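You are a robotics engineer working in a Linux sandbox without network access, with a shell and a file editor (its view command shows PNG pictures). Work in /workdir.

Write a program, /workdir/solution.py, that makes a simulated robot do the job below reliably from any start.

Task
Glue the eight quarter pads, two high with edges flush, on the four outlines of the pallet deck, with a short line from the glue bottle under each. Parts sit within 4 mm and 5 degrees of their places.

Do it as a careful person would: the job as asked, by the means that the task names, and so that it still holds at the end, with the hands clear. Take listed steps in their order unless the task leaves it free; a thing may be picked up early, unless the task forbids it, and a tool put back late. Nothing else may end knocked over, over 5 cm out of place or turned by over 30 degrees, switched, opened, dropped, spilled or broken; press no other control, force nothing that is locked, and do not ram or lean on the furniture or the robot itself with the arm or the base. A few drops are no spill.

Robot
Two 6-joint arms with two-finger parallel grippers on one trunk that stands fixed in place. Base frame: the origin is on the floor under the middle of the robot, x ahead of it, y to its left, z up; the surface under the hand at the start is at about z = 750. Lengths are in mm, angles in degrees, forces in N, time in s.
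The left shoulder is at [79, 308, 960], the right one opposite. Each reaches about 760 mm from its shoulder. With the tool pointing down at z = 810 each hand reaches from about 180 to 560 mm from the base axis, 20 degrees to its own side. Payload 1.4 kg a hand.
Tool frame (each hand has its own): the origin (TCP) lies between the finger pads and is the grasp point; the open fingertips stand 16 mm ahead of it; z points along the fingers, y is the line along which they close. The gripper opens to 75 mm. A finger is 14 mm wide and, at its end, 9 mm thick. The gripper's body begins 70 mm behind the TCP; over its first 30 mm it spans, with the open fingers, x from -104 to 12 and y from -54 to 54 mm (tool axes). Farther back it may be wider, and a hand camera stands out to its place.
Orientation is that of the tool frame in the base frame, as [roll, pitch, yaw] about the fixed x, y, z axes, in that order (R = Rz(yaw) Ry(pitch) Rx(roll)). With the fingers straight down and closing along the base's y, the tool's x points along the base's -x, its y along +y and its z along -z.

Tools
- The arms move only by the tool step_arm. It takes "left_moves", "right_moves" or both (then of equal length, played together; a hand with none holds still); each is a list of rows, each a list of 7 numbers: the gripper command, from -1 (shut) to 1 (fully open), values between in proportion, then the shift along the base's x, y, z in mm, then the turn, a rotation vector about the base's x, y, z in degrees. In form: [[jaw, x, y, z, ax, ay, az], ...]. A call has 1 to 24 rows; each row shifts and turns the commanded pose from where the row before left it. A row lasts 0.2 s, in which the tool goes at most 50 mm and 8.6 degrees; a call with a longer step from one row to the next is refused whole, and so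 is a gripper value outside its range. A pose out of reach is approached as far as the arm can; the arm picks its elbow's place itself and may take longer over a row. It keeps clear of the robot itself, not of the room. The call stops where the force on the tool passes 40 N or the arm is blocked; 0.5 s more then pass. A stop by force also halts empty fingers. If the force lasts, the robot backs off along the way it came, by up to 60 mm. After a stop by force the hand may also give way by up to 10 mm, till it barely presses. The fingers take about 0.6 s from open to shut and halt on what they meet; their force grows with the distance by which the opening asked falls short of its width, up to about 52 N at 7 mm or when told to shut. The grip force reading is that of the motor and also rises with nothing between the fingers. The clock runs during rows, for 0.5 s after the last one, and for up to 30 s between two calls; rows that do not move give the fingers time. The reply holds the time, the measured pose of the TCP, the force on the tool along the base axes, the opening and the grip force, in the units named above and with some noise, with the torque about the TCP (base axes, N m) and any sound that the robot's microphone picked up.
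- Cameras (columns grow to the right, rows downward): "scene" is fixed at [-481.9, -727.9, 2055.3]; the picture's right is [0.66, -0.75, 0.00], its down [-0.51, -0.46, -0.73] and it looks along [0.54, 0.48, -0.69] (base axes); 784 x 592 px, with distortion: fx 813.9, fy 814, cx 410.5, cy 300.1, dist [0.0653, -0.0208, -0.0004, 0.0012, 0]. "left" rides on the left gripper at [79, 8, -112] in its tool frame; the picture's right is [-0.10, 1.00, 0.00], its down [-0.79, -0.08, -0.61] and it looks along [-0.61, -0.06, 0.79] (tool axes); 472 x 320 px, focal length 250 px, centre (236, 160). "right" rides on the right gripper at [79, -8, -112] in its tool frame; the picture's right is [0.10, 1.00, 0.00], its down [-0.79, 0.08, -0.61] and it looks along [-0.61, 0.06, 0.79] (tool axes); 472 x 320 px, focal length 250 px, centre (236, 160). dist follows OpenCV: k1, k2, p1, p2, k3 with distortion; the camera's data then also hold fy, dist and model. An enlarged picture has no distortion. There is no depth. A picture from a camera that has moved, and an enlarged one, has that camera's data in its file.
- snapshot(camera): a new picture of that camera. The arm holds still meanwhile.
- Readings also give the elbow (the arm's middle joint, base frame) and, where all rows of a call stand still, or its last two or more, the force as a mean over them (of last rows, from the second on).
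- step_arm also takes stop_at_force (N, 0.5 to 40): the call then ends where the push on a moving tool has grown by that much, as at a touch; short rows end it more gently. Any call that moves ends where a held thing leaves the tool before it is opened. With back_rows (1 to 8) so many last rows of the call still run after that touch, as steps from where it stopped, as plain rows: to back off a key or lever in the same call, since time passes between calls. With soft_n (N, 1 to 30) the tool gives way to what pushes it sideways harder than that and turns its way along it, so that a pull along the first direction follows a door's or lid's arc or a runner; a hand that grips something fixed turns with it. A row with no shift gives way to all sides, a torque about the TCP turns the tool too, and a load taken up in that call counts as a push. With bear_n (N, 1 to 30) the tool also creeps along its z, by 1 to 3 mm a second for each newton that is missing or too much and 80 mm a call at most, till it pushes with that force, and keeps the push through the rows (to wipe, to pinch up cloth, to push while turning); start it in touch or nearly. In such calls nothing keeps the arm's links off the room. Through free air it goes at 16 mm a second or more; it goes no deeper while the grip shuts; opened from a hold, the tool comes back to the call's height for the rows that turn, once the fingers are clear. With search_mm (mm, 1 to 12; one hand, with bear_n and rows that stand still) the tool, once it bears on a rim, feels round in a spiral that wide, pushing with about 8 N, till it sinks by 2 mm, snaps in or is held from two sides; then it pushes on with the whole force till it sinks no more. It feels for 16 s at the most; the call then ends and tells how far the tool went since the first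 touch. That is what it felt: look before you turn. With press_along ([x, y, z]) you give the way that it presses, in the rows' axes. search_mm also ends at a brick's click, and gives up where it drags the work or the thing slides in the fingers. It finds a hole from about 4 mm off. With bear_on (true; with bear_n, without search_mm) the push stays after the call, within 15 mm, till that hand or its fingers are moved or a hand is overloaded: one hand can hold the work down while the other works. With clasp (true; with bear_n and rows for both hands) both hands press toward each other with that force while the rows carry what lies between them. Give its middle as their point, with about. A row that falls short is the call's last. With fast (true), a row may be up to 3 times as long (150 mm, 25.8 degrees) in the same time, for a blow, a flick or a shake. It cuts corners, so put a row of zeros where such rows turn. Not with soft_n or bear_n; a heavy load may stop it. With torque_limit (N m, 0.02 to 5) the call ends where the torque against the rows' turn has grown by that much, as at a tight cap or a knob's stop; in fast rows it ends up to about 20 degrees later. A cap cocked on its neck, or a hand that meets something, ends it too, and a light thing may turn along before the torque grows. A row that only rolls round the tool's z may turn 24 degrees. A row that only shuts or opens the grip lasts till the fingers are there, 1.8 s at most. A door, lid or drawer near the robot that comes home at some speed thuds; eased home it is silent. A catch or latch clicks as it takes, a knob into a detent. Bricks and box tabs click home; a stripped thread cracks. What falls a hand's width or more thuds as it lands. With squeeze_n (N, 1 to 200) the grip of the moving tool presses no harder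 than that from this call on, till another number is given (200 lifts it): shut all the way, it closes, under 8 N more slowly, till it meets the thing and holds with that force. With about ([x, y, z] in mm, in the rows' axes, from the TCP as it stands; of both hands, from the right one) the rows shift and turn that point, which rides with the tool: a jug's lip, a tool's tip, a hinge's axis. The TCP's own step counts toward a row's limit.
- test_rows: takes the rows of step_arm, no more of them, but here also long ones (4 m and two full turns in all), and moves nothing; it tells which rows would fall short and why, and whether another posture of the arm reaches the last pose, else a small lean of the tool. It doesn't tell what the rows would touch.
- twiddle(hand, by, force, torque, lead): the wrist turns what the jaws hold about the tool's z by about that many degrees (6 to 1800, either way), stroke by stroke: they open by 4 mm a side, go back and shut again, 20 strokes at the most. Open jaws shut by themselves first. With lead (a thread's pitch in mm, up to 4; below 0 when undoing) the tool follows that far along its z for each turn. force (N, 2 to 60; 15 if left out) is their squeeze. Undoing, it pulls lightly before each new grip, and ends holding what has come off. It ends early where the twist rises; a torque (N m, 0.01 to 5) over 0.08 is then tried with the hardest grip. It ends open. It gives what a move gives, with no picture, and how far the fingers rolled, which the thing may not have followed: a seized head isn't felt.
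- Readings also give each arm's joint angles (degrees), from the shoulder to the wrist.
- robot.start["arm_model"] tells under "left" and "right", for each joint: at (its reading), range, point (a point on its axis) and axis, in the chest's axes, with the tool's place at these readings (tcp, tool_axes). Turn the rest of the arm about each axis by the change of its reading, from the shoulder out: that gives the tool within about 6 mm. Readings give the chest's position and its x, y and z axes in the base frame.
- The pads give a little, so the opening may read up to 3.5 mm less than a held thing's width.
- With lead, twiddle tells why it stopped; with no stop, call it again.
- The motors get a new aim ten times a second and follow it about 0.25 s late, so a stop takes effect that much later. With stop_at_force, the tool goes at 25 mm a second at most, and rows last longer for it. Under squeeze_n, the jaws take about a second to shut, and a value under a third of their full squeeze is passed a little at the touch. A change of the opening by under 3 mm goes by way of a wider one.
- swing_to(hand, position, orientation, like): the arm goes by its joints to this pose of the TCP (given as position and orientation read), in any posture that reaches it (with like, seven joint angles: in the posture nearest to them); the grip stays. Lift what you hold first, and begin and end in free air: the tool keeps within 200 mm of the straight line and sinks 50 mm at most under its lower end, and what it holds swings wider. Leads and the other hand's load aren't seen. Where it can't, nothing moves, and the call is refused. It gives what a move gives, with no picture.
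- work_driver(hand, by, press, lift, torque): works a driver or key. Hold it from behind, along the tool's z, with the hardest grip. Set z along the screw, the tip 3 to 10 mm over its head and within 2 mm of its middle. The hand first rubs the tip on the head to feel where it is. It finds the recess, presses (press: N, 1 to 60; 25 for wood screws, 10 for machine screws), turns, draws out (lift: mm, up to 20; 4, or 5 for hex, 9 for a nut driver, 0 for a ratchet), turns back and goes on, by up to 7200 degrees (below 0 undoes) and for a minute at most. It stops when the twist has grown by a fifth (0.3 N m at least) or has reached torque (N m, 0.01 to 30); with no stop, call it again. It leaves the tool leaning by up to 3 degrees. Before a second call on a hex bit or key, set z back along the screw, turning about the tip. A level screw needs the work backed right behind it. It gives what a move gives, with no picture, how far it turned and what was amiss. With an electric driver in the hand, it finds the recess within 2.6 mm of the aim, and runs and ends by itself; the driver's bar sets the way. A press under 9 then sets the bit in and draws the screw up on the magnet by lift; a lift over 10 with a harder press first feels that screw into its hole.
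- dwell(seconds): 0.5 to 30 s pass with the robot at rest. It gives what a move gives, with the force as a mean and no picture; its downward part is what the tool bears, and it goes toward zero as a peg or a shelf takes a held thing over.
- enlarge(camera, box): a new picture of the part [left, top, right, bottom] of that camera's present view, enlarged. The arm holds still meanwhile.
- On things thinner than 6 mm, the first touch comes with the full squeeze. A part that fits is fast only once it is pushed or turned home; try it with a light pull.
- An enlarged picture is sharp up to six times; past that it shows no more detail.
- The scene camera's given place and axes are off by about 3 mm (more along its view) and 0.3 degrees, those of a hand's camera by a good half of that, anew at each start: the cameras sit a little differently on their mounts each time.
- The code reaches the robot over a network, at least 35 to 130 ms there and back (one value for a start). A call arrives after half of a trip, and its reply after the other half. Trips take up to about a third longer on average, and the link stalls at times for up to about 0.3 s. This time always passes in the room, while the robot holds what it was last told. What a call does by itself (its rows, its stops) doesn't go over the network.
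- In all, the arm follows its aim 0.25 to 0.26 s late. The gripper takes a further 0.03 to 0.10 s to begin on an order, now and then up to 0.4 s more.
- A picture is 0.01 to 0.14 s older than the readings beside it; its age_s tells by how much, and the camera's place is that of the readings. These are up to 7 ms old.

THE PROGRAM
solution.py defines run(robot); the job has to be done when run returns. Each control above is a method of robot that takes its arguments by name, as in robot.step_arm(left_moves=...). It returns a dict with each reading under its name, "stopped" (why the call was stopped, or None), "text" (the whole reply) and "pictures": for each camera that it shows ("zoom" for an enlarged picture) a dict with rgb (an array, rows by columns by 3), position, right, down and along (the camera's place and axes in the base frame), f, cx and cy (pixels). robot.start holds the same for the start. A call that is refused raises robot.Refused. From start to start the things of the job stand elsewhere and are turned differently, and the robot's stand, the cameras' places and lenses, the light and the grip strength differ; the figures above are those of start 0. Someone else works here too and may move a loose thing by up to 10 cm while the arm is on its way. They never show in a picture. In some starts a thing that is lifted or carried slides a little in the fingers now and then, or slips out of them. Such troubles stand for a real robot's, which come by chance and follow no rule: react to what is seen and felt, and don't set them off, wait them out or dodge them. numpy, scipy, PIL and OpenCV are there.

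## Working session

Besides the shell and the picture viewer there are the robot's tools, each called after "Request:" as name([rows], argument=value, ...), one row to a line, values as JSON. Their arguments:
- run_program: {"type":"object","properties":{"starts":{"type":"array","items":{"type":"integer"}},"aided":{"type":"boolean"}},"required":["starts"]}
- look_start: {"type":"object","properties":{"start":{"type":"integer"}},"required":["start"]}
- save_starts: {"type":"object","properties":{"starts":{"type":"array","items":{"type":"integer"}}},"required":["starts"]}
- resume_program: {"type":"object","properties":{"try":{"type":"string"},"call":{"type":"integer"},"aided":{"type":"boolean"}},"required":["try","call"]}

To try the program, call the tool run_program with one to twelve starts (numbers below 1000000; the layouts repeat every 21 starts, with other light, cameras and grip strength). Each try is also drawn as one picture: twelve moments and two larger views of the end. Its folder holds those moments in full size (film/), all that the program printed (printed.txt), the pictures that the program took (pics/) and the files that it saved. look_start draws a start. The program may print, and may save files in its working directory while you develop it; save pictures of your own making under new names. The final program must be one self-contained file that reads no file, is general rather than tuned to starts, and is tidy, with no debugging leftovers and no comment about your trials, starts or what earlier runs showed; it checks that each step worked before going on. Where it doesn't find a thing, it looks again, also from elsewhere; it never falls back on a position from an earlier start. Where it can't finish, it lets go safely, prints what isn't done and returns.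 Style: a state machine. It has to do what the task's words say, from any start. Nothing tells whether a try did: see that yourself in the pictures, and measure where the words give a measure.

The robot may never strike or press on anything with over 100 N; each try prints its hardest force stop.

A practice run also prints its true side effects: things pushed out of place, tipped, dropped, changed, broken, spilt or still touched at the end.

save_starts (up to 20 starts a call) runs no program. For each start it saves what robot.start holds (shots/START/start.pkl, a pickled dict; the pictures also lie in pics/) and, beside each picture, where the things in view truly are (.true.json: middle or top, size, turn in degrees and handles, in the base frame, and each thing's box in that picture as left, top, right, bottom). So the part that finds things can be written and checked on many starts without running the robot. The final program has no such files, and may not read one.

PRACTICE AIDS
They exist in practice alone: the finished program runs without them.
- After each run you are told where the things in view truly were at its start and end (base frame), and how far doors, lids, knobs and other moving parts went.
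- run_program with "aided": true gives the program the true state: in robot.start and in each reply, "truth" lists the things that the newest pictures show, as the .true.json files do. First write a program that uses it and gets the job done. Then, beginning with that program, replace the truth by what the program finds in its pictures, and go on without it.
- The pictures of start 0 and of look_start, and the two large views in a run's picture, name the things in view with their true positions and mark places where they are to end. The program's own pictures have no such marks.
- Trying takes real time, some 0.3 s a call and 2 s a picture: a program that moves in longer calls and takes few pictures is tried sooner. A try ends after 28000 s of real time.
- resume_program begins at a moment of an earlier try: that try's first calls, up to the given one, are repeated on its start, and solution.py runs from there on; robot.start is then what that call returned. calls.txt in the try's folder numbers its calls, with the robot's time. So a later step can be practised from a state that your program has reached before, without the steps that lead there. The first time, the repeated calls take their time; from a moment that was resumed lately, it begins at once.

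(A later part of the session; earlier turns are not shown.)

```bash
cd /workdir; cat src/40_plan.py
```

```text
# ------------------------------------------------------------------------------- the bench, plans

PICK_HOVER, LAY_HOVER, BOTTLE_HOVER, GLUE_HOVER = 55.0, 45.0, 75.0, 22.0
BOTTLE_STANDOFF = 60.0
CAREFUL = 24.0           # a cost up to which a pick is a sure thing
BOTTLE_GRIP = 100.0      # the height of the grip above the bottle's tip
LINE = 60.0              # the length of a line of glue
HOOK_DEPTH = 14.0        # how far below its top a fingertip hooks a pad
DRAG = 0.5               # the share of a pressing fingertip's way that a pad follows
ENDS = turn(Z, np.array([0.0, 180.0]))     # a pad can be taken from either end

# Doubts about the deck's pose: from anywhere, from over a spot, and from near where it was last seen.
ROUGH = (2.0, 2.0, 1.2, 0.25, 0.25, 0.4)
LEVEL = (1.5, 1.5, 0.3, 0.08, 0.08, 0.2)
KNOWN = (0.5, 0.8, 0.12, 0.04, 0.04, 0.12)

# Ways to hold a pad: the tool's poses in the pad's frame, a cost for each, and the opening to use.
Grips = namedtuple("Grips", "poses costs opening")


def laying_grips():
    """Square grips near the pad's middle, with which it can be laid exactly."""
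    tilt, back = combinations((0, -10, -20, 10, 20, 28, 35), (0, -20, 12, 24))
    costs = 0.3 * np.abs(tilt) + 0.012 * tilt ** 2 + 0.015 * back ** 2 + 20 * (back < 0)
    return Grips(shift(-back, 0.0, 6.0) @ pointing(tilt), costs, 68.0)


def fetching_grips():
    """Grips that only bring a pad nearer. For more reach they may be slanted, askew or at its very end."""
    tilt, back, roll, yaw = combinations((-20, 0, 15, 28, 36, 42, 47, 51), (-20, 0, 12, 24, 34, 42), (0, -9, 9, -15, 15), (0, -16, 16))
    poses = turn(Z, yaw) @ turn(X, roll) @ pointing(tilt)
    lowest = apply(poses, np.vstack([finger(sign, 70.0)[:4] for sign in (-1, 1)]))[..., Z].min(1)
    z = 5 - PAD[Z] - lowest - np.abs(roll) / 4 + 0.8 * np.maximum(tilt - 42, 0) * (roll == 0)
    y = (8 * poses[:, X, Z] * poses[:, X, Y] + (2.5 - z) * poses[:, Z, Y]) / poses[:, Y, Y]
    poses = shift(-back, y, z) @ poses
    bite = PAD[X] - np.abs(apply(poses, [(0, -28, 9), (0, 28, 9)])[..., X]).max(1)
    costs = 0.1 * np.abs(tilt) + 0.02 * np.maximum(tilt - 35, 0) ** 2 + 0.6 * np.abs(roll) + np.abs(yaw)
    keep = (bite > 10) & (roll * yaw >= 0) & ((yaw == 0) | (tilt > 20))
    return Grips(poses[keep], (costs + 40 * np.exp(-bite / 10))[keep], OPEN)


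LAYING, FETCHING = laying_grips(), fetching_grips()


@dataclass(eq=False)
class Loose:
    """A pad on the bench."""
    pose: np.ndarray
    seen_from: float     # the distance at which its pose was measured
    hits: int = 1
    tried: tuple = ()    # the tool's poses in the attempts on it that failed

    def reluctance(self, tools):
        """A cost for doing again what has failed."""
        return 10.0 * len(self.tried) + 25 * likeness(tools, self.tried)


@dataclass(eq=False)
class Spot:
    """An outline and what stands on it; poses are in the deck's frame."""
    place: np.ndarray
    pads: list
    glued_at: float = -np.inf
    drawn_at: float = None
    strokes: int = 0
    white: float = 0.0   # the area of glue seen on it

    def surface(self, layer=None):
        return raised(self.place, 2 * PAD[Z] * (len(self.pads) if layer is None else layer))


# A pad's move: `grip` is the tool in the pad's frame; it goes to `spot`, or else to `goal` on the bench.
Move = namedtuple("Move", "cost arm pad start grip goal spot")
Pull = namedtuple("Pull", "cost arm pad start end force way length")
Gluing = namedtuple("Gluing", "cost arm grip take strokes")      # strokes: spot, start, end


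def overlap(pad, other):
    return distance(apply(pad, [(-24, 0, 0), (0, 0, 0), (24, 0, 0)]), [Solid(other, PAD)]).min() < 12


def nearer_end(pad, like):
    """A pad's pose, taken from the end that makes it most like another."""
    return pad @ ENDS[int(pad[:3, X] @ like[:3, X] < 0)]


def ground(top):
    return block(np.eye(4), (-1000, 1500), (-1500, 1500), (0, top))


def grip_efforts(arm, pads, grips, hover, solids):
    """The effort for each pad pose, end and grip, at the pad and above it."""
    tools = pads[..., None, None, :, :] @ ENDS[:, None] @ grips.poses
    cost = arm.effort(tools, grips.opening, solids)
    fine = np.isfinite(cost)
    cost[fine] = np.maximum(cost[fine], arm.effort(raised(tools[fine], hover), grips.opening, solids))
    return cost


def some(grips, which):
    return Grips(grips.poses[which], grips.costs[which], grips.opening)


def fingertip_strokes(pad, way, arm):
    """Tool poses from which the shut fingers can draw a pad along `way`, hooked behind one of its
    sides or else pressing on its top; for each, how far it can take the pad and how askew it acts."""
    lean, tilt, spin = combinations((0, -12, 12, -26, 26), (0, 20, 33, 42, 49, 55, 60, 65), (0, -70, 70, -88, 88, -105, 105))
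    turned = turn(Z, heading(pad[:3, 3] - arm.chain.stand[:3, 3]) + lean) @ pointing(tilt) @ turn(Z, spin)
    sections = np.vstack([finger(sign, 0.0).reshape(5, 4, 3)[:3] for sign in (-1, 1)]).reshape(2, 3, 4, 3)
    points = apply(turned, np.linspace(sections[:, :-1], sections[:, 1:], 9).reshape(-1, 3))
    lowest, every = points[np.arange(len(points)), points[..., Z].argmin(1)], np.arange(len(points))
    local = way @ pad[:3, :3]
    sides = [*[(x, y * PAD[Y], 0, y) for x in (-38, -18, 0, 18, 38) for y in (-1, 1)], (-PAD[X], 0, -1, 0), (PAD[X], 0, 1, 0)]
    for x, y, *normal in [*sides, *product((-34, -12, 12, 34), (-15, 0, 15), [0], [0])]:
        contact, outward = apply(pad, [(x, y, PAD[Z])])[0], pad[:3, :2] @ normal
        if outward @ way < -0.6:
            below = points[..., Z] < lowest[:, None, Z] + HOOK_DEPTH + 2
            places = contact + 5 * outward - points[every, np.where(below, points @ outward, np.inf).argmin(1)]
            places[:, Z] = contact[Z] - HOOK_DEPTH - lowest[:, Z]
            askew = 0.15 * abs(x * local[Y] - y * local[X]) + 25 * (1 + outward @ way)
            yield shift(*places.T) @ turned, np.inf, askew + 0.08 * tilt
        elif not outward.any():
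            ahead = ((PAD[:2] - [x, y] * np.sign(local[:2])) / (np.abs(local[:2]) + 1e-6)).min()
            yield shift(*(contact - lowest).T) @ turned, (ahead - 20) / (1 / DRAG - 1), 12 + 0.08 * tilt


class Bench:
    """What is known of the things, and the plans that follow from it."""

    def __init__(self, deck, arms):
        self.deck, self.arms = deck, arms
        self.frame = levelled(deck, TABLE)
        self.spots = [Spot(shift(x, y), []) for x, y in OUTLINES]
        self.loose = []
        self.bottle = None
        self.card_end = 55.0
        self.daring = CAREFUL     # the most that a pick may cost

    @property
    def bearer(self):
        """The arm that holds the bottle, if any."""
        return next((arm for arm in self.arms if arm.holding == "bottle"), None)

    # -- what stands in the way

    def surroundings(self):
        """The robot's shelf and what lines the work top: racks left, stock right, the card behind."""
        far = [x for x, y, _ in apply(inv(self.frame), [pad.pose[:3, 3] for pad in self.sure_pads()] or np.zeros((0, 3)))
               if x > -50 and y > 250]
        self.card_end = min([self.card_end, *[x - 90 for x in far]])
        return [SHELF,
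                block(self.frame, (-1000, -435), (-130, 150), (0, 110)),
                block(self.frame, (-1000, -450), (105, 200), (0, 138)),
                block(self.frame, (485, 1200), (-60, 700), (0, 180)),
                block(self.frame @ shift(y=266.0) @ turn(X, -20.0), (-1000, self.card_end), (0, 200), (0, 290))]

    def jig(self):
        return Solid(raised(self.deck, -15.0), np.array([160.0, 114.0, 13.0]))

    def stacks(self, layers=0, but=None):
        heights = [(spot, max(len(spot.pads), layers)) for spot in self.spots if spot is not but]
        return [Solid(raised(self.deck @ spot.place, n * PAD[Z]), PAD * [1, 1, n]) for spot, n in heights if n]

    def holder(self, with_bottle=True):
        if self.bottle is None:
            return []
        solids = [column(self.bottle, 30, TABLE, HOLDER_RIM), Solid(levelled(self.bottle, TABLE), np.array([0, 0, 8.0]), 46)]
        return solids + [column(self.bottle, BOTTLE_RADIUS, TABLE, HOLDER_FLOOR + BOTTLE_LENGTH)] * with_bottle

    def standing_bottle(self):
        return self.holder(not self.bearer)[2:]

    def solids(self, but=None, layers=0, with_bottle=True):
        return (self.surroundings() + self.holder(with_bottle) + self.stacks(layers, but)
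                + [Solid(pad.pose, PAD) for pad in self.loose if pad is not but])

    def airways(self):
        """The solids for a journey, which keeps above the loose pads wherever they may lie."""
        top = HOLDER_FLOOR + BOTTLE_LENGTH if self.bottle is None else TABLE + 2 * PAD[Z] + 5
        return self.surroundings() + self.holder(not self.bearer) + self.stacks() + [ground(top)]

    # -- where the pads are

    def note(self, view, hidden=()):
        """Bring the loose pads up to date with a picture."""
        hidden = [*hidden, *[shape_of(solid) for solid in self.stacks() + self.standing_bottle()]]
        fresh = [pose for pose in find_pads(view, self.deck, hidden) if self.on_top(pose, 0.0)]
        mask, cardboard = view.without(hidden), view.cardboard()
        for pad in list(self.loose):
            span = norm(pad.pose[:3, 3] - view.eye) ** 2 / (view.eye[Z] - TABLE)
            match = [k for k, pose in enumerate(fresh) if overlap(pose, pad.pose)]
            top = apply(pad.pose, np.c_[combinations((-38, 0, 38), (-16, 16)).T, [PAD[Z]] * 6])
            if match:
                pose = fresh.pop(match[0])
                pad.hits += 1
                if span < pad.seen_from or span < 500:
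                    pad.pose, pad.seen_from = pose, span
            elif span < 900 and view.shows(top, mask).all() and view.sample(cardboard, view.pixels(top)).mean() < 0:
                self.loose.remove(pad)
        self.loose += [Loose(pose, norm(pose[:3, 3] - view.eye) ** 2 / (view.eye[Z] - TABLE)) for pose in fresh]

    def sight(self, view, spot, deck, hidden=(), doubt=ROUGH):
        """The deck near a guess, as a picture shows it round a spot: by its edges, its outlines and
        the pads laid so far. None if the picture is at odds with that."""
        def model(frame):
            groups = by_contrast(view, frame, flat_edges(view, frame, apply(local, points), normals, None, masks[0]))
            for other in self.spots:
                if other.pads:
                    edges = top_edges(view, frame, local @ other.pads[-1], masks[len(other.pads)])
                    groups += [by_contrast(view, frame, edges)[0], foot_edges(view, frame, local @ other.place, beside)]
                else:
                    groups.append(outline_edges(view, frame, local @ other.place, masks[0]))
            return groups

        local, (points, normals) = inv(spot.place), rim(DECK, 5.0, 5.0)
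        masks = [self.clear_above(view, layer, hidden) for layer in range(3)]
        laid = [shape_of(Solid(self.deck @ pad, PAD - 0.7)) for other in self.spots for pad in other.pads]
        beside = view.without(laid, masks[2], margin=0)
        fit = track(view, deck @ spot.place, model, doubt, (8, 5, 3, 2, 2))
        return fit.pose @ local if fit.found >= 0.45 * fit.shown - 5 else None

    def clear_above(self, view, layer, hidden=()):
        """The part of a picture in which nothing stands before so many layers of pads."""
        taller = [Solid(self.deck @ pad, PAD + 0.5) for spot in self.spots for pad in spot.pads[layer:]]
        return view.without([*hidden, *map(shape_of, taller + self.standing_bottle())])

    def on_top(self, poses, margin):
        local = (inv(self.deck) @ poses)[..., :2, 3]
        low, high = np.array(BENCH).T
        return ((local > low + margin) & (local < high - margin)).all(-1)

    def sure_pads(self):
        return [pad for pad in self.loose if pad.hits > 1 or pad.seen_from < 350]

    def openings(self):
        """The places still to be filled, as spot and layer, the lower layer first."""
        return [(spot, layer) for layer in (0, 1) for spot in self.spots if len(spot.pads) <= layer]

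    # -- plans for the pads

    def lay_costs(self, spot, layer):
        """For each arm, end and laying grip."""
        pad = raised(self.deck @ spot.surface(layer), PAD[Z])
        solids = self.solids(but=spot, layers=layer + 1)
        return np.array([grip_efforts(arm, pad, LAYING, LAY_HOVER, solids) for arm in self.arms]) + LAYING.costs

    def pick_efforts(self, poses, but, layers, grips, bearer=None):
        """For each arm, pose of the pad, end and grip, while `bearer` holds the bottle out of the way."""
        solids = self.solids(but, layers, with_bottle=not bearer) + [self.jig()]
        busy = np.full(poses.shape[:-2] + (len(ENDS), len(grips.poses)), np.inf)
        return np.array([busy if arm is bearer else grip_efforts(arm, poses, grips, PICK_HOVER, solids) for arm in self.arms])

    def pick_costs(self, pad, layers, grips, extra=0.0, bearer=None):
        """For each arm, end and grip; inf where that is more than is dared."""
        costs = self.pick_efforts(pad.pose, pad, layers, grips, bearer) + extra
        costs += 25 * likeness(pad.pose @ ENDS[:, None] @ grips.poses, pad.tried)
        return np.where(costs < self.daring, costs + 10 * len(pad.tried), np.inf)

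    def fetch_costs(self, pad, bearer=None):
        return self.pick_costs(pad, 0, FETCHING, FETCHING.costs, bearer)

    def matches(self):
        """The best moves that take pads straight to the places still to be filled: one list entry
        for each opening, None where no pad is handy."""
        openings, pads = self.openings(), self.sure_pads()
        picks = {layer: [self.pick_costs(pad, layer + 1, LAYING) for pad in pads] for layer in {layer for _, layer in openings}}
        table = []
        for spot, layer in openings:
            lay = self.lay_costs(spot, layer)
            table.append([])
            for pad, pick in zip(pads, picks[layer]):
                total = pick.min(1) + lay.min(1)
                a, g = np.unravel_index(total.argmin(), total.shape)
                goal = raised(spot.surface(layer), PAD[Z]) @ ENDS[lay[a, :, g].argmin()]
                start = pad.pose @ ENDS[pick[a, :, g].argmin()]
                table[-1].append(Move(total[a, g], self.arms[a], pad, start, LAYING.poses[g], goal, spot))
        costs = [[min(move.cost, 2e4 / (1 + layer)) for move in row] for row, (_, layer) in zip(table, openings)]
        moves = [None] * len(openings)
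        for row, col in zip(*linear_sum_assignment(np.reshape(costs, (len(openings), len(pads))))):
            if np.isfinite(table[row][col].cost):
                moves[row] = table[row][col]
        return moves

    def free_places(self, but=None):
        """Poses on the bench with room for a pad and for the fingers round it."""
        x, y, yaw = combinations(*[np.arange(low + 25, high, 25.0) for low, high in BENCH], (0, 45, 90, 135))
        places = self.deck @ flat(x, y, TABLE + PAD[Z] - DECK_TOP, yaw)
        edge = apply(places, rim(PAD, 25.0)[0] - [0, 0, 10])
        free = distance(edge, self.solids(but=but) + [self.jig()]).min(1) > 24
        return places[free & (apply(inv(self.deck), edge)[..., Y].min(1) > BENCH[Y][0])]

    def prospects(self, places, pad, spot, layer):
        """For each place on the bench, the cost of getting a pad from there to the spot: straight
        or, if no arm that can lay it there can get at it now, by one more fetch."""
        lays = self.lay_costs(spot, layer).min(1)
        best = np.unique(np.argsort(lays)[:, :3 if self.daring == CAREFUL else 8])
        picks = self.pick_efforts(places, pad, layer + 1, some(LAYING, best)).min(2)
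        costs = np.where(picks < 0.6 * self.daring, picks + lays[:, None, best], np.inf).min((0, 2))
        able = np.isfinite(lays.min(1))
        if self.daring > CAREFUL and self.fetch_costs(pad)[able].min() > 2 * CAREFUL:
            plain = some(FETCHING, FETCHING.costs < 12)
            picks = (self.pick_efforts(places, pad, 0, plain) + plain.costs)[able].min((0, 2, 3))
            costs = np.minimum(costs, np.where(picks < 1.5 * CAREFUL, picks + 70, np.inf))
        return costs

    def fetch(self, pad, spot, bearer):
        """The best move of a pad to a place on the bench from which it can go on to the spot."""
        picks = self.fetch_costs(pad, bearer)
        if not np.isfinite(picks.min()):
            return None
        places = self.free_places(pad)
        onward = self.prospects(places, pad, spot, len(spot.pads))
        places, onward = places[np.isfinite(onward)], onward[np.isfinite(onward)]
        moves, solids = [], self.solids(but=pad) + [self.jig()]
        for arm, pick in zip(self.arms, picks):
            for g in np.argsort(pick.min(0))[:8]:
                if np.isfinite(pick[:, g].min()) and len(places):
                    total = grip_efforts(arm, places, some(FETCHING, [g]), PICK_HOVER, solids)[..., 0]
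                    total += (3 * pick[:, g].min() + onward + 0.02 * apart(places, pad.pose))[:, None]
                    k, end = np.unravel_index(total.argmin(), total.shape)
                    start = pad.pose @ ENDS[pick[:, g].argmin()]
                    moves.append(Move(total[k, end], arm, pad, start, FETCHING.poses[g], places[k] @ ENDS[end], None))
        return cheapest(moves)

    def awkwardness(self, poses, pad, bearer):
        """How hard a pad would be to fetch in each of these poses."""
        costs = self.pick_efforts(poses, pad, 0, FETCHING, bearer) + FETCHING.costs
        return np.minimum(costs.min((0, 2, 3)), 100.0)

    def pull(self, pad, bearer):
        """The best stroke that draws a pad along, on a straight way to where it is easier to fetch."""
        solids = self.solids(but=pad, with_bottle=not bearer) + [self.jig()]
        arms = [arm for arm in self.arms if arm is not bearer]
        ways, lengths = turn(Z, np.arange(0, 360, 20.0))[:, :3, X], np.array([0, 15, 30, 50, 70, 95, 125, 160.0])
        poses = shift(*np.moveaxis(lengths[:, None, None] * ways, -1, 0)) @ pad.pose
        gaps = distance(apply(poses, rim(PAD, 15.0)[0] - [0, 0, 10]), solids).min(-1)
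        free = np.logical_and.accumulate((gaps >= np.minimum(12, gaps[0] - 1)) & self.on_top(poses, 25.0))
        free &= np.any([apart(poses, arm.chain.stand) < apart(pad.pose, arm.chain.stand) - 1 for arm in arms], 0)
        gains = np.zeros(free.shape)
        gains[free] = self.awkwardness(pad.pose[None], pad, bearer) - self.awkwardness(poses[free], pad, bearer)
        gains += 10 * len(pad.tried) * free - 0.1 * lengths[:, None]
        pulls = []
        for n in np.argsort(-gains.max(0)):
            if gains[:, n].max() > 5 and len({tuple(pull.way) for pull in pulls}) < 3:
                pulls += self.strokes(arms, pad, ways[n], lengths[gains[:, n].argmax()], gains[:, n].max(), solids)
        return cheapest(pulls)

    @staticmethod
    def strokes(arms, pad, way, length, gain, solids):
        """The strokes that take a pad so far along a way, or a part of it."""
        pulls, solids = [], solids + [ground(TABLE - 4)]
        for arm in arms:
            for starts, most, askew in fingertip_strokes(pad.pose, way, arm):
                efforts = arm.effort(starts, 0.0, solids + [Solid(pad.pose, PAD - 9)])
                fine = np.flatnonzero(np.isfinite(efforts))
                starts, efforts, askew = starts[fine], efforts[fine], askew[fine]
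                efforts = np.maximum(efforts, arm.effort(raised(starts, 30.0), 0.0, solids))
                for part in np.unique(np.minimum([18, 40, 65, 90], min(length, most))) if len(fine) and most > 8 else ():
                    ends = shift(*way * (part + 10 if np.isinf(most) else part / DRAG)) @ starts
                    efforts = np.maximum(efforts, arm.effort(ends, 0.0, solids))
                    cost = efforts + askew + pad.reluctance(starts) - gain - 15 * part / length
                    k = cost.argmin()
                    if np.isfinite(cost[k]):
                        pulls.append(Pull(cost[k], arm, pad, starts[k], ends[k], 2.0 * np.isfinite(most), way, part))
        return pulls

    def next_task(self, wet):
        """What to do next, given the spots with wet glue: a Move, a Pull, a Gluing or nothing."""
        for self.daring, layers in ((CAREFUL, 1), (np.inf, 1), (CAREFUL, 2), (np.inf, 2)):
            moves = dict(zip(self.openings(), self.matches()))
            next_up = {spot: move for (spot, layer), move in moves.items()
                       if layer == len(spot.pads) and (move or np.isfinite(self.lay_costs(spot, layer).min()))}
            ready = [next_up[spot] for spot in wet if next_up.get(spot)]
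            due = {spot: move for spot, move in next_up.items() if len(spot.pads) < layers} or next_up
            lacking = [spot for spot in due if not due[spot]]
            promised = [move.pad for move in moves.values() if move]
            idle = [pad for pad in self.sure_pads() if pad not in promised and len(pad.tried) < 6]
            shielded = [pad for pad in idle if self.bottle is not None and apart(pad.pose, self.bottle) < 175]
            if self.bearer:
                task = self.preparation(lacking, shielded, self.bearer)
            elif ready:
                task = ready[0]
            else:
                task = self.preparation(lacking, idle)
                task = self.clearing(lacking, shielded, task) or task or self.gluing([spot for spot in due if due[spot]])
            if task:
                return task
        return None

    def preparation(self, spots, pads, bearer=None):
        """A move or a pull that makes one of the pads handy for one of the spots."""
        for spot in spots:
            move = cheapest([self.fetch(pad, spot, bearer) for pad in pads])
            if move:
                return move
        return cheapest([self.pull(pad, bearer) for pad in pads if spots and np.isinf(self.fetch_costs(pad, bearer).min())])

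    def clearing(self, spots, pads, otherwise):
        """A way to lift the bottle out, if that lets the other arm get at a pad which it could hardly move else."""
        if isinstance(otherwise, Move) or (otherwise and (otherwise.pad not in pads or otherwise.length > 25)):
            return None
        pads = [pad for pad in pads if self.fetch_costs(pad).min() > 50]
        tasks = [(self.preparation(spots, pads, arm), arm) for arm in self.arms]
        return cheapest(plan._replace(cost=plan.cost + 3 * task.cost * isinstance(task, Pull))
                        for task, arm in tasks if task for plan in self.bottle_plans([arm], []))

    def putting_aside(self, arm, grip):
        """The best place on the bench for the pad that an arm holds."""
        places = self.free_places()
        cost = grip_efforts(arm, places, Grips(grip[None], None, OPEN), PICK_HOVER, self.solids() + [self.jig()])[..., 0]
        cost += 0.05 * apart(places, arm.pose)[:, None]
        k, end = np.unravel_index(cost.argmin(), cost.shape)
        return cheapest([Move(cost[k, end], arm, None, None, grip, places[k] @ ENDS[end], None)])

    # -- plans for the glue

    def gluing(self, spots):
        """The best way to take the bottle and draw a line on as many of these spots as one grip allows."""
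        if self.bottle is None:
            return None
        return cheapest(plan for plan in self.bottle_plans(self.arms, spots) if plan.strokes)

    def bottle_plans(self, arms, spots):
        headings = turn(Z, np.arange(0, 360, 10.0))
        solids = self.solids(with_bottle=False)
        for arm, tilt in product(arms, (30, 40, 50, 60)):
            grip = shift(z=BOTTLE_GRIP) @ pointing(tilt)

            def best_heading(tips, standoffs=0.0):
                tools = tips[:, None] @ headings @ grip @ shift(z=standoffs)
                twisted = np.abs(arm.chain.inverse(tools[0])[:, 4:] - [90, 0]) @ [0.3, 0.1]
                cost = arm.effort(tools, OPEN, solids).max(0) + twisted
                return cost.min(), headings[cost.argmin()]

            tip = shift(*self.bottle[:3, 3])
            cost, facing = best_heading(raised(tip, np.array([0, BOTTLE_HOVER, 0])), [[0], [0], [-BOTTLE_STANDOFF]])
            strokes = []
            for spot in spots:
                lane = (0, 10, -10)[spot.strokes % 3]
                ends = self.deck @ spot.surface() @ shift(np.array([-LINE, LINE]) / 2, lane)
                ends = shift(*ends[np.argsort(-apart(ends, arm.chain.stand)), :3, 3].T)
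                effort, way = best_heading(np.concatenate([ends, raised(ends, GLUE_HOVER)]))
                cost += min(effort, 1000)
                if np.isfinite(effort):
                    strokes.append((spot, *(ends @ way)))
            yield Gluing(cost + 0.5 * abs(tilt - 42), arm, grip, tip @ facing, strokes)

    # -- places to look from

    def viewpoints(self, arm, target, spans, tilts=(-15, 0, 15, 30)):
        """Tool poses that put a point in the free part of the picture, their joint angles and effort."""
        bearing, tilt, span = combinations(np.arange(0, 360, 15), tilts, spans)
        poses = flat(*target[:3, 3], bearing) @ pointing(tilt) @ shift(0.42 * span - 79, 0.0, 112 - 0.91 * span)
        cost = arm.effort(raised(poses, -15.0), OPEN, self.airways()) + arm.effort(poses, OPEN, self.airways())
        sight = np.linspace(target[:3, 3] + [0, 0, 35], apply(poses, [(79, 0, -112)])[:, 0], 12)
        keep = (cost < 40) & (distance(sight, [SHELF] + self.standing_bottle()).min(0) > 10)
        return poses[keep], arm.chain.inverse(poses[keep]), (cost + 0.1 * span + 0.3 * np.abs(tilt))[keep]


def cheapest(plans):
    return min((plan for plan in plans if plan and np.isfinite(plan.cost)), key=lambda plan: plan.cost, default=None)
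```

```bash
cd /workdir; cat src/50_job.py
```

```text
# --------------------------------------------------------------------------------------- the job

WET = 210.0          # seconds for which a line of glue is trusted to be wet
SETTING = 6.0        # seconds for which a laid pad is held still
GLUE_PRESS, GLUE_SPEED = 6.0, 2.2
LOW_HOVER, LAST_HOVER = 9.0, 3.5
LOOKOUTS = ((-290, -30), (-290, 190), (-70, 210), (290, 200), (290, -30))    # in the deck's frame
MOST_STEPS, MOST_TROUBLES, MOST_SURVEYS = 220, 25, 3


class Job:
    """The state machine. Each state is a method that returns the next state, or None at the end."""

    def __init__(self, robot):
        self.arms = [Arm(robot, "left"), Arm(robot, "right")]
        self.arm = self.arms[0]      # the one at work
        self.bench = None
        self.calibrated = False
        self.sightings = []
        self.postures = {}           # while calibrating: the joint angles each arm has looked from
        self.task = None             # the Move, Pull or Gluing under way
        self.gluing = None           # the last Gluing
        self.lookouts_used = []
        self.surveys = 0
        self.state = self.find_deck

    def run(self):
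        troubles = 0
        for _ in range(MOST_STEPS):
            try:
                self.state = self.state()
            except Trouble as trouble:
                print(f"{self.state.__name__}: {trouble}")
                self.arm.mishaps.append(self.arm.pose)
                troubles += 1
                self.state = self.recover if troubles < MOST_TROUBLES else None
            if self.state is None:
                break
        self.withdraw()

    # -- helpers

    @property
    def now(self):
        return max(arm.reply["time_s"] for arm in self.arms)

    def park(self, arm):
        if norm(arm.pose[:3, 3] - arm.rest[:3, 3]) > 40:
            arm.travel(arm.rest, self.bench.airways())

    def use(self, arm):
        """Put an arm to work, with the other one out of its way."""
        for other in self.arms:
            if other is not arm:
                self.park(other)
        self.arm = arm
        return arm

    def look_at(self, target, arms=None, spans=(270, 330, 400, 480), afresh=False):
        """A picture of a place by the handiest arm; `afresh`, from where none was taken yet."""
        choices = []
        for arm in arms or [arm for arm in self.bench.arms if not arm.holding]:
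            poses, joints, cost = self.bench.viewpoints(arm, target, spans)
            cost = cost + 0.06 * norm(joints - arm.q, axis=1) + 8 * (arm is not self.arm)
            for used in self.lookouts_used if afresh else ():
                cost += 40 * np.exp(-norm(step_between(poses, used[None]) * [1, 1, 1, 2, 2, 2], axis=1) / 90)
            choices += [(c, arm, pose) for c, pose in zip(cost, poses)]
        if not choices:
            raise Trouble("no place to look from")
        _, arm, pose = min(choices, key=lambda choice: choice[0])
        self.lookouts_used.append(pose)
        self.use(arm).travel(pose, self.bench.airways())
        return arm.look()

    def add_sighting(self, view, guesses):
        """Calibrate with one more picture of the bare deck; returns whether the picture shows it."""
        for guess in guesses:
            fit = fit_deck(view, guess)
            if fit:
                deck = self.bench.deck if self.sightings else levelled(fit.pose, DECK_TOP)
                seen = inv(view.camera) @ fit.pose
                self.sightings.append(Sighting(self.arm, view.reading, self.arm.rising, seen, inv(fit.information)))
                self.bench.deck = calibrate(self.arms, self.sightings, deck)
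                return True
        return False

    def gauge_bottle(self):
        """Measure how the bottle sits in the fingers; returns whether that is still a good hold."""
        arm = self.arm
        view = arm.look_at_hold()
        fit = fit_held_bottle(view, view.tool @ arm.in_hand)
        if fit:
            arm.in_hand = inv(view.tool) @ fit.pose
        slid = step_between(self.gluing.grip, inv(arm.in_hand))
        return bool(fit) and norm(slid[:3]) < 14 and norm(slid[3:]) < 8

    def held_shape(self, view):
        return shape_of(Solid(view.tool @ self.arm.in_hand, PAD + 1))

    def is_wet(self, spot):
        return self.now - spot.glued_at < WET

    # -- states: getting to know the bench

    def find_deck(self):
        """Look round, and take a second look at whatever might be the deck."""
        self.sightings, self.postures = [], {}
        for bearing in (15.0, 50.0, -20.0, -55.0):
            guesses = [turn(Z, bearing) @ flat(440.0, 0.0, DECK_TOP, -90.0)]
            for _ in range(2):
                if guesses:
                    self.bench = Bench(guesses[0], self.arms)
                    view = self.look_at(guesses[0], spans=(360, 400, 450), afresh=True)
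                    guesses = deck_candidates(view)
                    if self.add_sighting(view, guesses):
                        self.bench = Bench(self.bench.deck, [arm for arm in self.arms if apart(arm.motors.stand, self.bench.deck) < 670])
                        return self.calibrate
        print("The pallet deck is nowhere to be seen.")
        return None

    def calibrate(self):
        bench = self.bench
        for arm in sorted(bench.arms, key=lambda arm: arm is not self.arm):
            poses, joints, _ = bench.viewpoints(arm, bench.deck, (310, 350, 400))
            tried = self.postures.setdefault(arm, [arm.q])
            while len(poses) and sum(s.arm is arm for s in self.sightings) < 7 and len(tried) < 12:
                best = np.min([norm((joints - q) * [1, 1, 1, 1, 1, 0.5], axis=1) for q in tried], 0).argmax()
                tried.append(joints[best])
                self.use(arm).travel(poses[best], self.bench.airways())
                view = arm.look()
                self.add_sighting(view, [bench.deck, *deck_candidates(view)[:1]])
        arms = [arm for arm in bench.arms if sum(s.arm is arm for s in self.sightings) >= 3]
        if not arms:
            self.sightings = []
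            raise Trouble("the deck was seen too seldom")
        self.bench, self.calibrated = Bench(bench.deck, arms), True
        return self.survey

    def survey(self):
        bench = self.bench
        self.surveys += 1
        targets = [bench.frame @ shift(x, y, 2 * PAD[Z]) for x, y in LOOKOUTS]
        if bench.bottle is None:
            targets.insert(0, bench.frame @ shift(0.0, 130.0, 100.0))
        while targets and not self.all_found():
            view = self.look_at(targets.pop(0), spans=(330, 400, 480), afresh=self.surveys > 1)
            if bench.bottle is None:
                fit = find_bottle(view, bench.deck)
                bench.bottle = fit and shift(*fit.pose[:2, 3], HOLDER_FLOOR)
            bench.note(view)
            targets.sort(key=lambda target: apart(target, self.arm.pose))
        for pad in [pad for pad in bench.loose if pad not in bench.sure_pads()]:
            bench.note(self.look_at(raised(pad.pose, PAD[Z]), afresh=True))
        bench.loose = bench.sure_pads()
        return self.plan

    def all_found(self):
        return self.bench.bottle is not None and len(self.bench.sure_pads()) >= len(self.bench.openings())

    # -- states: choosing what to do

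    def plan(self):
        bench = self.bench
        wet = sorted(filter(self.is_wet, bench.spots), key=lambda spot: spot.glued_at)
        self.task = bench.next_task(wet) if bench.openings() else None
        if self.all_found():
            self.surveys = 0
        elif self.surveys < MOST_SURVEYS and not (isinstance(self.task, Move) and self.task.spot):
            return self.survey
        if bench.bearer and not self.task:
            self.use(bench.bearer)
            return self.return_bottle
        return {Move: self.pick, Pull: self.pull, Gluing: self.take_bottle}.get(type(self.task))

    # -- states: the pads

    def pull(self):
        bench, pad = self.bench, self.task.pad
        planned = pad.pose
        bench.note(self.look_at(raised(pad.pose, PAD[Z]), [self.task.arm]))
        if pad not in bench.loose or apart(pad.pose, planned) > 12:
            return self.plan
        arm, before = self.use(self.task.arm), nearer_end(pad.pose, planned)
        start = before @ inv(planned) @ self.task.start
        pad.tried += (start,)
        arm.jaw = 0.0
        arm.travel(raised(start, 30.0), self.bench.airways())
        arm.settle(raised(start, 30.0), 2.0)
        fit = fit_pad(arm.look(), before, (8, 8, 4, 0.3, 0.3, 5), (20, 12, 8, 5, 3, 2.5), least=28)
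        if fit and apart(fit.pose, before) < 20:
            start = shift(*(fit.pose @ inv(before) @ start - start)[:3, 3]) @ start
            arm.line(raised(start, 26.0), speed=8.0)
            arm.settle(raised(start, 26.0), 2.0)
        end = self.task.end @ inv(self.task.start) @ start
        press = dict(push=(0, 0, -self.task.force), at=(0, 0, FINGERTIP))
        arm.line(start, speed=8.0, **press)
        arm.line(end, speed=6.0, **press)
        arm.line(raised(arm.pose, 40.0))
        arm.jaw = OPEN
        pad.pose, pad.seen_from = shift(*self.task.way * self.task.length) @ before, np.inf
        bench.note(self.look_at(raised(pad.pose, PAD[Z]), [arm]))
        if apart(pad.pose, before) > 4:
            pad.tried = ()
        return self.plan

    def pick(self):
        bench, move = self.bench, self.task
        arm, pad, start = self.use(move.arm), move.pad, move.start
        arm.jaw = (LAYING if move.spot else FETCHING).opening
        arm.travel(raised(start @ move.grip, PICK_HOVER), self.bench.airways())
        view = arm.look()
        fit = fit_pad(view, start, reaches=(20, 12, 8, 5, 3, 2.5))
        bench.note(view)
        if not fit:
            pad.hits, pad.seen_from, pad.tried = 0, np.inf, (*pad.tried, start @ move.grip)
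            return self.plan
        if apart(fit.pose, start) > 15:
            return self.plan
        if pad not in bench.loose:
            bench.loose.append(pad)
        pad.pose = start = levelled(fit.pose, fit.pose[Z, 3])
        goal = start @ move.grip
        pad.tried += (goal,)
        if not np.isfinite(arm.effort(goal[None], arm.jaw - 4, bench.solids(but=pad))[0]):
            return self.plan
        arm.line(raised(goal, 32.0))
        arm.settle(raised(goal, 32.0), 2.0)
        if pad_has_slid(arm.look(), start, 7.0):
            arm.line(raised(goal, PICK_HOVER))
            return self.plan
        arm.line(goal, speed=10.0)
        if arm.pose[Z, 3] > goal[Z, 3] + 8:
            raise Trouble("the fingers don't get down beside the pad")
        arm.settle(goal, 3.0)
        arm.take_hold("pad", start, 2.5 if move.spot else 15.0)
        bench.loose.remove(pad)
        arm.line(raised(goal, PICK_HOVER))
        return self.gauge_pad if move.spot else self.set_down

    def gauge_pad(self):
        """Measure how the pad sits in the fingers; its edges show best over the bare bench."""
        arm = self.arm
        hover = raised(arm.taken_from @ self.task.grip, PICK_HOVER)
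        if apart(arm.pose, hover) > 20:
            arm.travel(hover, self.bench.airways())
        view = arm.look_at_hold()
        fit = fit_held_pad(view, view.tool @ arm.in_hand)
        if not fit:
            raise Trouble("can't make out the pad in the fingers")
        arm.in_hand = inv(view.tool) @ fit.pose
        return self.lay

    def set_down(self):
        arm, bench, goal = self.arm, self.bench, self.task.goal
        arm.travel(raised(arm.tool_for(goal), PICK_HOVER), self.bench.airways())
        view = arm.look_at_hold()
        bench.note(view, [self.held_shape(view)])
        if distance(apply(goal, rim(PAD, 20.0)[0]), bench.solids()).min() < 6:
            raise Trouble("the place for the pad is taken")
        arm.line(raised(arm.tool_for(goal), LOW_HOVER))
        arm.line(raised(arm.tool_for(goal), -1.0), speed=5.0, push=(0, 0, -1))
        pad = Loose(levelled(arm.pose @ arm.in_hand, goal[Z, 3]), 400.0, 2)
        arm.let_go(OPEN)
        bench.loose.append(pad)
        arm.line(raised(arm.pose, PICK_HOVER))
        bench.note(arm.look())
        return self.plan

    def lay(self):
        arm, bench, spot, goal = self.arm, self.bench, self.task.spot, self.task.goal
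        level = np.array([1, 1, 0, 0, 0, 1])
        if spot.pads:
            goal = goal @ twist(0.5 * level * untwist(inv(goal) @ nearer_end(spot.pads[-1], goal)))
        deck, bias = bench.deck, np.zeros(6)

        def measure_error(tolerance):
            """How far the pad is from its place; None if it has slid in the fingers."""
            nonlocal deck
            for doubt in (LEVEL if deck is bench.deck else KNOWN, LEVEL, ROUGH):
                view = arm.look_at_hold()
                if pad_has_slid(view, view.tool @ arm.in_hand, tolerance):
                    arm.line(raised(arm.tool_for(deck @ goal), LAY_HOVER))
                    return None
                seen = bench.sight(view, spot, deck, [self.held_shape(view)], doubt)
                if seen is not None:
                    deck = seen
                    return untwist(inv(deck @ goal) @ view.tool @ arm.in_hand)
                arm.wait(0.5)
            raise Trouble("the deck isn't where it was")

        def aim():
            return arm.tool_for(deck @ goal @ twist(bias))

        def misfit():
            """How far the pad is from its outline, or from the pad under it if that is more."""
            pad = goal @ twist(error)
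            return max(apart(pad, place) for place in [spot.place, *spot.pads])

        arm.travel(raised(aim(), LAY_HOVER), self.bench.airways())
        if measure_error(2.0) is None:
            return self.gauge_pad
        arm.line(arm.above(aim(), LOW_HOVER), speed=12.0)
        if measure_error(2.0) is None:
            return self.gauge_pad
        arm.line_up(aim(), LOW_HOVER, 1.2)
        for attempt in range(4):
            arm.line_up(aim(), LAST_HOVER, 0.8)
            if measure_error(4.0) is None:
                return self.gauge_pad
            arm.line_up(aim(), LAST_HOVER, 0.5)
            arm.touch_down(aim())
            error = measure_error(6.0)
            if error is None:
                return self.gauge_pad
            if misfit() < 2.1 + 0.3 * attempt and abs(error[5]) < 2.5 and error[Z] < 2.5:
                break
            bias -= 0.3 * error * level
        else:
            raise Trouble("the pad doesn't come down on its place")
        arm.wait(2.0)
        arm.press(2.0)
        arm.wait(SETTING)
        spot.pads.append(goal @ twist(error * level))
        spot.glued_at, spot.strokes, spot.white = -np.inf, 0, 0
        arm.let_go(LAYING.opening)
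        arm.line(raised(arm.pose, PICK_HOVER))
        return self.check_pad

    def check_pad(self):
        """See that the pad has stayed where it was laid."""
        bench, spot = self.bench, self.task.spot
        for attempt in range(3):
            view = self.look_at(bench.deck @ spot.surface(), afresh=True) if attempt else self.arm.look()
            deck = bench.sight(view, spot, bench.deck)
            if deck is not None and pad_lies_at(view, deck @ spot.pads[-1], bench.clear_above(view, len(spot.pads))):
                return self.plan
        if (glue_on(view, bench.deck @ spot.surface(len(spot.pads) - 1)) > 1).sum() >= 30:
            spot.pads.pop()
        raise Trouble("the pad isn't to be seen where it was laid")

    # -- states: the glue

    def take_bottle(self):
        bench, plan = self.bench, self.task
        self.gluing = plan
        arm, standoff = self.use(plan.arm), plan.grip @ shift(z=-BOTTLE_STANDOFF)
        arm.jaw = OPEN
        arm.travel(plan.take @ standoff, self.bench.airways())
        fit = fit_bottle(arm.look(), plan.take, reaches=(20, 12, 8, 5, 3, 2.5), share=0.6)
        if not fit:
            bench.bottle = None
            raise Trouble("the bottle isn't where it was")
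        take = flat(*fit.pose[:2, 3], HOLDER_FLOOR, heading(plan.take[:3, X]))
        bench.bottle = take
        arm.line(take @ standoff, take @ plan.grip, speed=14.0)
        arm.settle(take @ plan.grip, 2.0)
        arm.take_hold("bottle", take)
        arm.line(raised(arm.pose, BOTTLE_HOVER), speed=10.0)
        if not self.gauge_bottle():
            raise Trouble("the bottle doesn't sit right in the fingers")
        return self.draw_lines if plan.strokes else self.plan

    def draw_lines(self):
        arm, plan = self.arm, self.task

        def tool(tip, height):
            pose = raised(tip, height) @ plan.grip
            return shift(*(raised(tip, height) - pose @ arm.in_hand)[:3, 3]) @ pose

        for spot, start, end in plan.strokes:
            arm.travel(tool(start, GLUE_HOVER), self.bench.airways())
            if not self.gauge_bottle():
                break
            arm.line(tool(start, 5.0), speed=10.0)
            arm.settle(tool(start, 5.0), 1.5)
            press = dict(push=(0, 0, -GLUE_PRESS - min(spot.strokes, 2)), at=arm.in_hand[:3, 3])
            spot.strokes += 1
            spot.drawn_at = self.now
            arm.line(tool(start, -2.0), tool(end, -2.0), speed=GLUE_SPEED, **press)
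            arm.line(tool(end, GLUE_HOVER), speed=10.0)
        return self.return_bottle

    def return_bottle(self):
        arm, home = self.arm, self.bench.bottle
        arm.travel(raised(arm.tool_for(home), BOTTLE_HOVER), self.bench.airways())
        self.gauge_bottle()
        arm.settle(raised(arm.tool_for(home), BOTTLE_HOVER), 2.5)
        for offset in ((0, 0), (0, 6), (0, -6), (6, 0), (-6, 0)):
            goal = shift(*offset) @ arm.tool_for(home)
            arm.line(raised(goal, 40.0), speed=10.0)
            arm.settle(raised(goal, 40.0), 2.0)
            arm.line(goal, speed=7.0, push=(0, 0, -1.5))
            self.gauge_bottle()
            if (arm.pose @ arm.in_hand)[Z, 3] < HOLDER_FLOOR + 7:
                break
        else:
            raise Trouble("the bottle doesn't go down into its holder")
        arm.let_go(OPEN)
        arm.line(arm.pose @ shift(z=-BOTTLE_STANDOFF), speed=14.0)
        if not fit_bottle(arm.look(), home, (6, 6, 3, 3, 3, 0), (12, 8, 5, 3, 2.5), 0.6):
            self.bench.bottle = None
            raise Trouble("the bottle doesn't stand in its holder")
        return self.inspect_glue

    def inspect_glue(self):
        bench = self.bench
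        unchecked = [spot for spot in bench.spots if spot.drawn_at]
        for attempt in range(7):
            if unchecked:
                unchecked.append(unchecked.pop(0))
                view = self.look_at(bench.deck @ unchecked[0].surface(), afresh=attempt > 3)
                deck = bench.sight(view, unchecked[0], bench.deck)
                for spot in list(unchecked) if deck is not None else ():
                    mask = bench.clear_above(view, len(spot.pads))
                    if view.shows(apply(deck @ spot.surface(), rim((38, 18), 8.0)[0]), mask).all():
                        white = glue_on(view, deck @ spot.surface())
                        if (white - spot.white * (spot.strokes <= 3) > 1).sum() >= 30:
                            spot.glued_at = spot.drawn_at
                        spot.white, spot.drawn_at = white, None
                        unchecked.remove(spot)
        return self.plan

    # -- states: after trouble, and at the end

    def recover(self):
        arm = self.arm
        arm.wait(0.5)
        if arm.holding and arm.opening < 35:
            arm.holding = arm.in_hand = None
        if not arm.holding:
            arm.grip(max(arm.jaw, LAYING.opening))
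        if arm.pose[Z, 3] < 950:
            arm.line(raised(arm.pose, float(np.clip(900 - arm.pose[Z, 3], 10, 60))), speed=10.0)
        if not self.calibrated:
            return self.calibrate if self.sightings else self.find_deck
        if arm.holding == "bottle":
            return self.return_bottle
        if arm.holding == "pad":
            self.task = self.bench.putting_aside(arm, inv(arm.in_hand))
            return self.set_down if self.task else None
        return self.plan

    def withdraw(self):
        """Put back whatever is still held, and take the hands away."""
        for arm in sorted(self.arms, key=lambda arm: arm is not self.arm):
            try:
                if arm.holding:
                    goal = arm.tool_for(arm.taken_from)
                    self.use(arm).travel(raised(goal, BOTTLE_HOVER), self.bench.airways())
                    arm.line(goal, speed=7.0, push=(0, 0, -1))
                    arm.let_go(OPEN)
                    arm.line(arm.pose @ shift(z=-BOTTLE_STANDOFF), speed=14.0)
                self.park(arm)
            except Trouble as trouble:
                print(f"withdraw: {trouble}")
        self.arm.wait(15)
        left = len(self.bench.openings())
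        print(f"Not done: {left} of the eight pads aren't glued on." if left else "All eight pads are glued on.")


def run(robot):
    Job(robot).run()
```

```bash
cd /workdir/dev; cat g2.py g3.py; cat x_run.py; cat ed.py; cat build.sh; cat resume.py
```

```text
from util import *
O=pickle.load(open('/workdir/tmp/looks.pkl','rb'))
def mk(o):
    d=o['d'];body=shape_of(block(np.eye(4),(-104,12),(-54,54),(-100,-70)))
    v=View(o['pic'],d['camera'],[apply(d['tool'],body),shape_of(SHELF)],[apply(d['tool'],finger(s,d['opening'])) for s in (-1,1)]);v.tool=d['tool'];return v
SL=np.arange(-3,18.1,.5)
def profile(v,pose,gap=1.5,sat=.5):
    e=held_edges(v,pose);image=cv2.GaussianBlur(v.rgb,(0,0),.7);poses=pose@shift(z=-SL)
    at=v.pixels(apply(poses,e.points));along=v.pixels(apply(poses,e.points+e.along))-at
    across=along[...,::-1]*[gap,-gap]/(norm(along,axis=-1,keepdims=True)+1e-9)
    across*=np.sign(((v.pixels(apply(pose,e.points+e.outward))-v.pixels(apply(pose,e.points)))*across[0]).sum(-1,keepdims=True))
    a,b=v.sample(image,at-across),v.sample(image,at+across)
    tinted=np.clip((orange(a)/(a[...,0]+8)-.25)/.15,0,1)
    return (tinted*np.tanh(norm(np.log((b+8)/(a+8)),axis=-1)/sat)).mean(1)
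if __name__=='__main__':
  for gap,sat in ((1.5,.5),(1.5,.25),(1.0,.25),(1.0,.5)):
    res=[]
    for o in O:
        v=mk(o);p=profile(v,v.tool@o['d']['in_hand'],gap,sat);k=p.argmax();res.append((SL[k],p[k]-p[np.abs(SL)<=1].max(),p[k]))
    res=np.array(res);sl=np.array([o['slid'] for o in O])
    print(gap,sat,'hist',np.histogram(res[~sl,0],[-4,-2.2,-1.2,-.7,.7,1.2,2.2,4,30])[0])
    print('  slid',[(r[0],round(r[1],2)) for r in res[sl].tolist()])
    print('  others',[(o['run'][-2:],o['i'],r[0],round(r[1],2)) for o,r in zip(O,res.tolist()) if not o['slid'] and abs(r[0])>2.2])
from g2 import *
E=[];t0=time.time()
for n,o in enumerate(O):
    if o['run'][-2:]=='54' and o['i']<200: continue
    if not(o['slid'] or n%3==0): continue
    v=mk(o);pose=v.tool@o['d']['in_hand'];p=profile(v,pose,1.0,.5);s=SL[p.argmax()]
    g=pose@shift(z=-s)
    a,score=search(v,g,held_edges(v,g),(1.5,0.3,1.5,0.1,1.2,0.2),cardboard_rim)
    f=track(v,a,lambda pose:[held_edges(v,pose)],(1.5,0.5,1.5,0.3,1.0,0.3),(3,2.5,2))
    f2=track(v,g,lambda pose:[held_edges(v,pose)],(1.0,0.3,1.0,0.1,0.6,0.2),(3,2.5,2))
    e=[untwist(inv(pose)@x) for x in (a,f.pose,f2.pose)]
    if o['slid']: print(o['run'][-2:],o['i'],'gauge',untwist(inv(o['d']['in_hand'])@o['after'])[[0,1,2,4]].round(1),*[x[[0,1,2,4]].round(1) for x in e],round(score,2),f.found,f.shown)
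    else: E.append(e)
E=np.array(E);print(E.mean(0),E.std(0),np.percentile(np.abs(E),98,axis=0),sep='\n');print(time.time()-t0)
import sys as _sys, time as _time, io as _io
_STATES="find_deck calibrate survey plan pull pick gauge_pad set_down lay check_pad take_bottle draw_lines return_bottle inspect_glue recover search right_pad".split()
_TR=[];_ST={};_OFF=[0]
def _trace(cls,name,show):
    f=getattr(cls,name)
    def g(*a,**k):
        r=f(*a,**k);show(r,*a,**k);return r
    g.__name__=name;setattr(cls,name,g)
def _say(*a): _TR.append(f'{_J.now:6.1f} #{len(_RB.log)-1} '+' '.join(str(x) for x in a))
class _P(_pickle.Pickler):
    def persistent_id(s,o):
        if o is _RB: return 'robot'
        if isinstance(o,type) and globals().get(o.__name__) is o: return o.__name__
        if isinstance(o,dict) and 'pictures' in o and 'text' in o: return None
class _U(_pickle.Unpickler):
    def persistent_load(s,n): return _RB if n=='robot' else globals()[n]
def _dump(job):
    keep=[a.reply for a in job.arms]
    for a in job.arms: a.reply={k:v for k,v in a.reply.items() if k!='pictures'}
    st=job.state;job.state=None;b=_io.BytesIO();_P(b).dump(job);job.state=st
    for a,r in zip(job.arms,keep): a.reply=r
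    return b.getvalue()
def _gn(g):
    y,r,t=Rotation.from_matrix((g@inv(pointing(0)))[:3,:3]).as_euler('ZXY',degrees=True);return f't{-t:.0f} b{-g[0,3]:.0f} r{r:.0f} y{y:.0f}'
def _wrap(name):
    f=getattr(Job,name)
    def g(s):
        t=s.task
        _ST[len(_RB.log)-1]=(name,_dump(s))
        if name!='plan': _say('==',name,s.arm.hand if not t else t.arm.hand, *( [t.start[:2,3].round(),_gn(t.grip),'->',(s.bench.spots.index(t.spot) if t.spot else t.goal[:2,3].round()),round(t.cost)] if name=='pick' else [t.pad.pose[:2,3].round(),t.force,(t.end-t.start)[:3,3].round(),t.length,round(t.cost)] if name=='pull' else []))
        n=len(t.spot.pads) if name=='lay' else 0
        try: r=f(s)
        except Trouble as e: _say('!! trouble',e);raise
        if name=='survey': _say('pads',[(*p.pose[:2,3].round().astype(int).tolist(),p.hits) for p in s.bench.loose],'bottle',s.bench.bottle is not None and s.bench.bottle[:2,3])
        if name=='calibrate': _say('deck',untwist(s.bench.deck),len(s.sightings))
        if name=='pull': _say('pulled',untwist(t.pad.pose).round(),t.pad in s.bench.loose)
        if name=='lay' and len(t.spot.pads)>n: _say('laid',s.bench.spots.index(t.spot),untwist(inv(t.spot.place)@nearer_end(t.spot.pads[-1],t.spot.place)))
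        return r
    g.__name__=name;setattr(Job,name,g)
for _n in [n for n in _STATES if hasattr(Job,n)]: _wrap(_n)
def _hand(r,v,g,*a):
    A=_J.arm;t=_J.task if A.holding=='pad' else _J.gluing
    _say('  hand',r and untwist(inv(v.tool)@r.pose@t.grip),round(A.opening,1),(_LF[0].found,_LF[0].shown))
def _tracef(name,show):
    f=globals()[name]
    def g(*a,**k):
        r=f(*a,**k);show(r,*a);return r
    globals()[name]=g
_tracef('fit_held_pad',_hand);_tracef('fit_held_bottle',_hand)
_trace(Arm,'take_back',lambda r,s,a,b:_say('  short',a,b,re.search(r'\((row.*?);',s.reply['text'])[1]))
def _sight(r,b,view,spot,*a,**k):
    e=''
    if r is not None and _J.arm.holding=='pad': e=untwist(inv(r@_J.task.goal)@view.tool@_J.arm.in_hand)
    _say('  sight',None if r is None else untwist(inv(b.deck@spot.place)@r@spot.place).round(1),_LF[0].found,_LF[0].shown,'err',e)
_LF=[None]
_trace(Bench,'sight',_sight)
_tk=track
def track(*a,**k):
    _LF[0]=_tk(*a,**k);return _LF[0]
_fp=fit_pad
def fit_pad(v,g,*a,**k):
    r=_fp(v,g,*a,**k)
    if a and a[0][0] in (8,2): _say('  close',r and untwist(inv(g)@r.pose),_LF[0].found,_LF[0].shown)
    return r
_go=glue_on
def glue_on(*a):
    r=_go(*a);_say('  glue',(r>1).sum(),r.sum());return r
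_hs=pad_has_slid
def pad_has_slid(*a):
    r=_hs(*a)
    if r: _say('  SLID',a[2])
    return r
_lk=Arm.look
_VS={}
def _look(s):
    v=_lk(s);_VS[len(_RB.log)-1]=dict(hand=s.hand,camera=v.camera,tool=v.tool,in_hand=_J.arm.in_hand,holding=_J.arm.holding,opening=s.opening,deck=_J.bench and _J.bench.deck,pads=_J.bench and [list(x.pads) for x in _J.bench.spots],bottle=_J.bench and _J.bench.bottle);return v
Arm.look=_look
def run(robot):
    global _J,_RB
    _RB=Logged(robot)
    if '_RESUME' in globals():
        import base64,zlib
        n,name,blob=_RESUME;_RB.log+=[('skip',{},{})]*n
        _J=_U(_io.BytesIO(zlib.decompress(base64.b64decode(blob)))).load()
        _J.state=getattr(_J,name)
    else: _J=Job(_RB)
    try: (globals().get('main') or Job.run)(_J)
    finally:
        _RB.save();open('trace.txt','w').write('\n'.join(_TR)+'\n');_pickle.dump(_VS,open('views.pkl','wb'));_pickle.dump(_ST,open('states.pkl','wb'));print('cpu',round(_time.process_time()),'time',round(_J.now))
def sub(path,a,b):
    path='/workdir/'+path;s=open(path).read();assert a in s,(path,a);open(path,'w').write(s.replace(a,b,1))
def between(path,a,b,new):
    "replace from the start of a up to (not including) b"
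    path='/workdir/'+path;s=open(path).read();i=s.index(a);j=s.index(b,i+1) if b else len(s);open(path,'w').write(s[:i]+new+s[j:])
B,V,A,P,J=['src/'+n for n in ('10_base.py','20_vision.py','30_arm.py','40_plan.py','50_job.py')]
#!/bin/bash
# build.sh: job.py from the parts; build.sh X.py: solution.py = job + dev wrapper X; build.sh final: pure
cd /workdir; cat src/[0-9]*.py > dev/job.py
if [ "$1" = final ]; then cp dev/job.py solution.py
elif [ -n "$1" ]; then cat dev/job.py dev/logwrap.py dev/$1 > solution.py; fi
"resume.py RUN CALL [extra.py]: solution.py = job + wrapper, going on from the state saved at that call"
import sys,glob,pickle,base64,zlib,os
run,n=sys.argv[1],int(sys.argv[2])
d=glob.glob(f'/workdir/runs/{run}*/states.pkl')[0];name,blob=pickle.load(open(d,'rb'))[n]
os.system('/workdir/dev/build.sh x_run.py')
with open('/workdir/solution.py','a') as f:
    f.write(f'\n_RESUME=({n},{(os.environ.get("STATE") or name)!r},{base64.b64encode(zlib.compress(blob))!r})\n')
    for e in sys.argv[3:]: f.write(open(e).read())
print(os.path.basename(os.path.dirname(d)),n,name)
```

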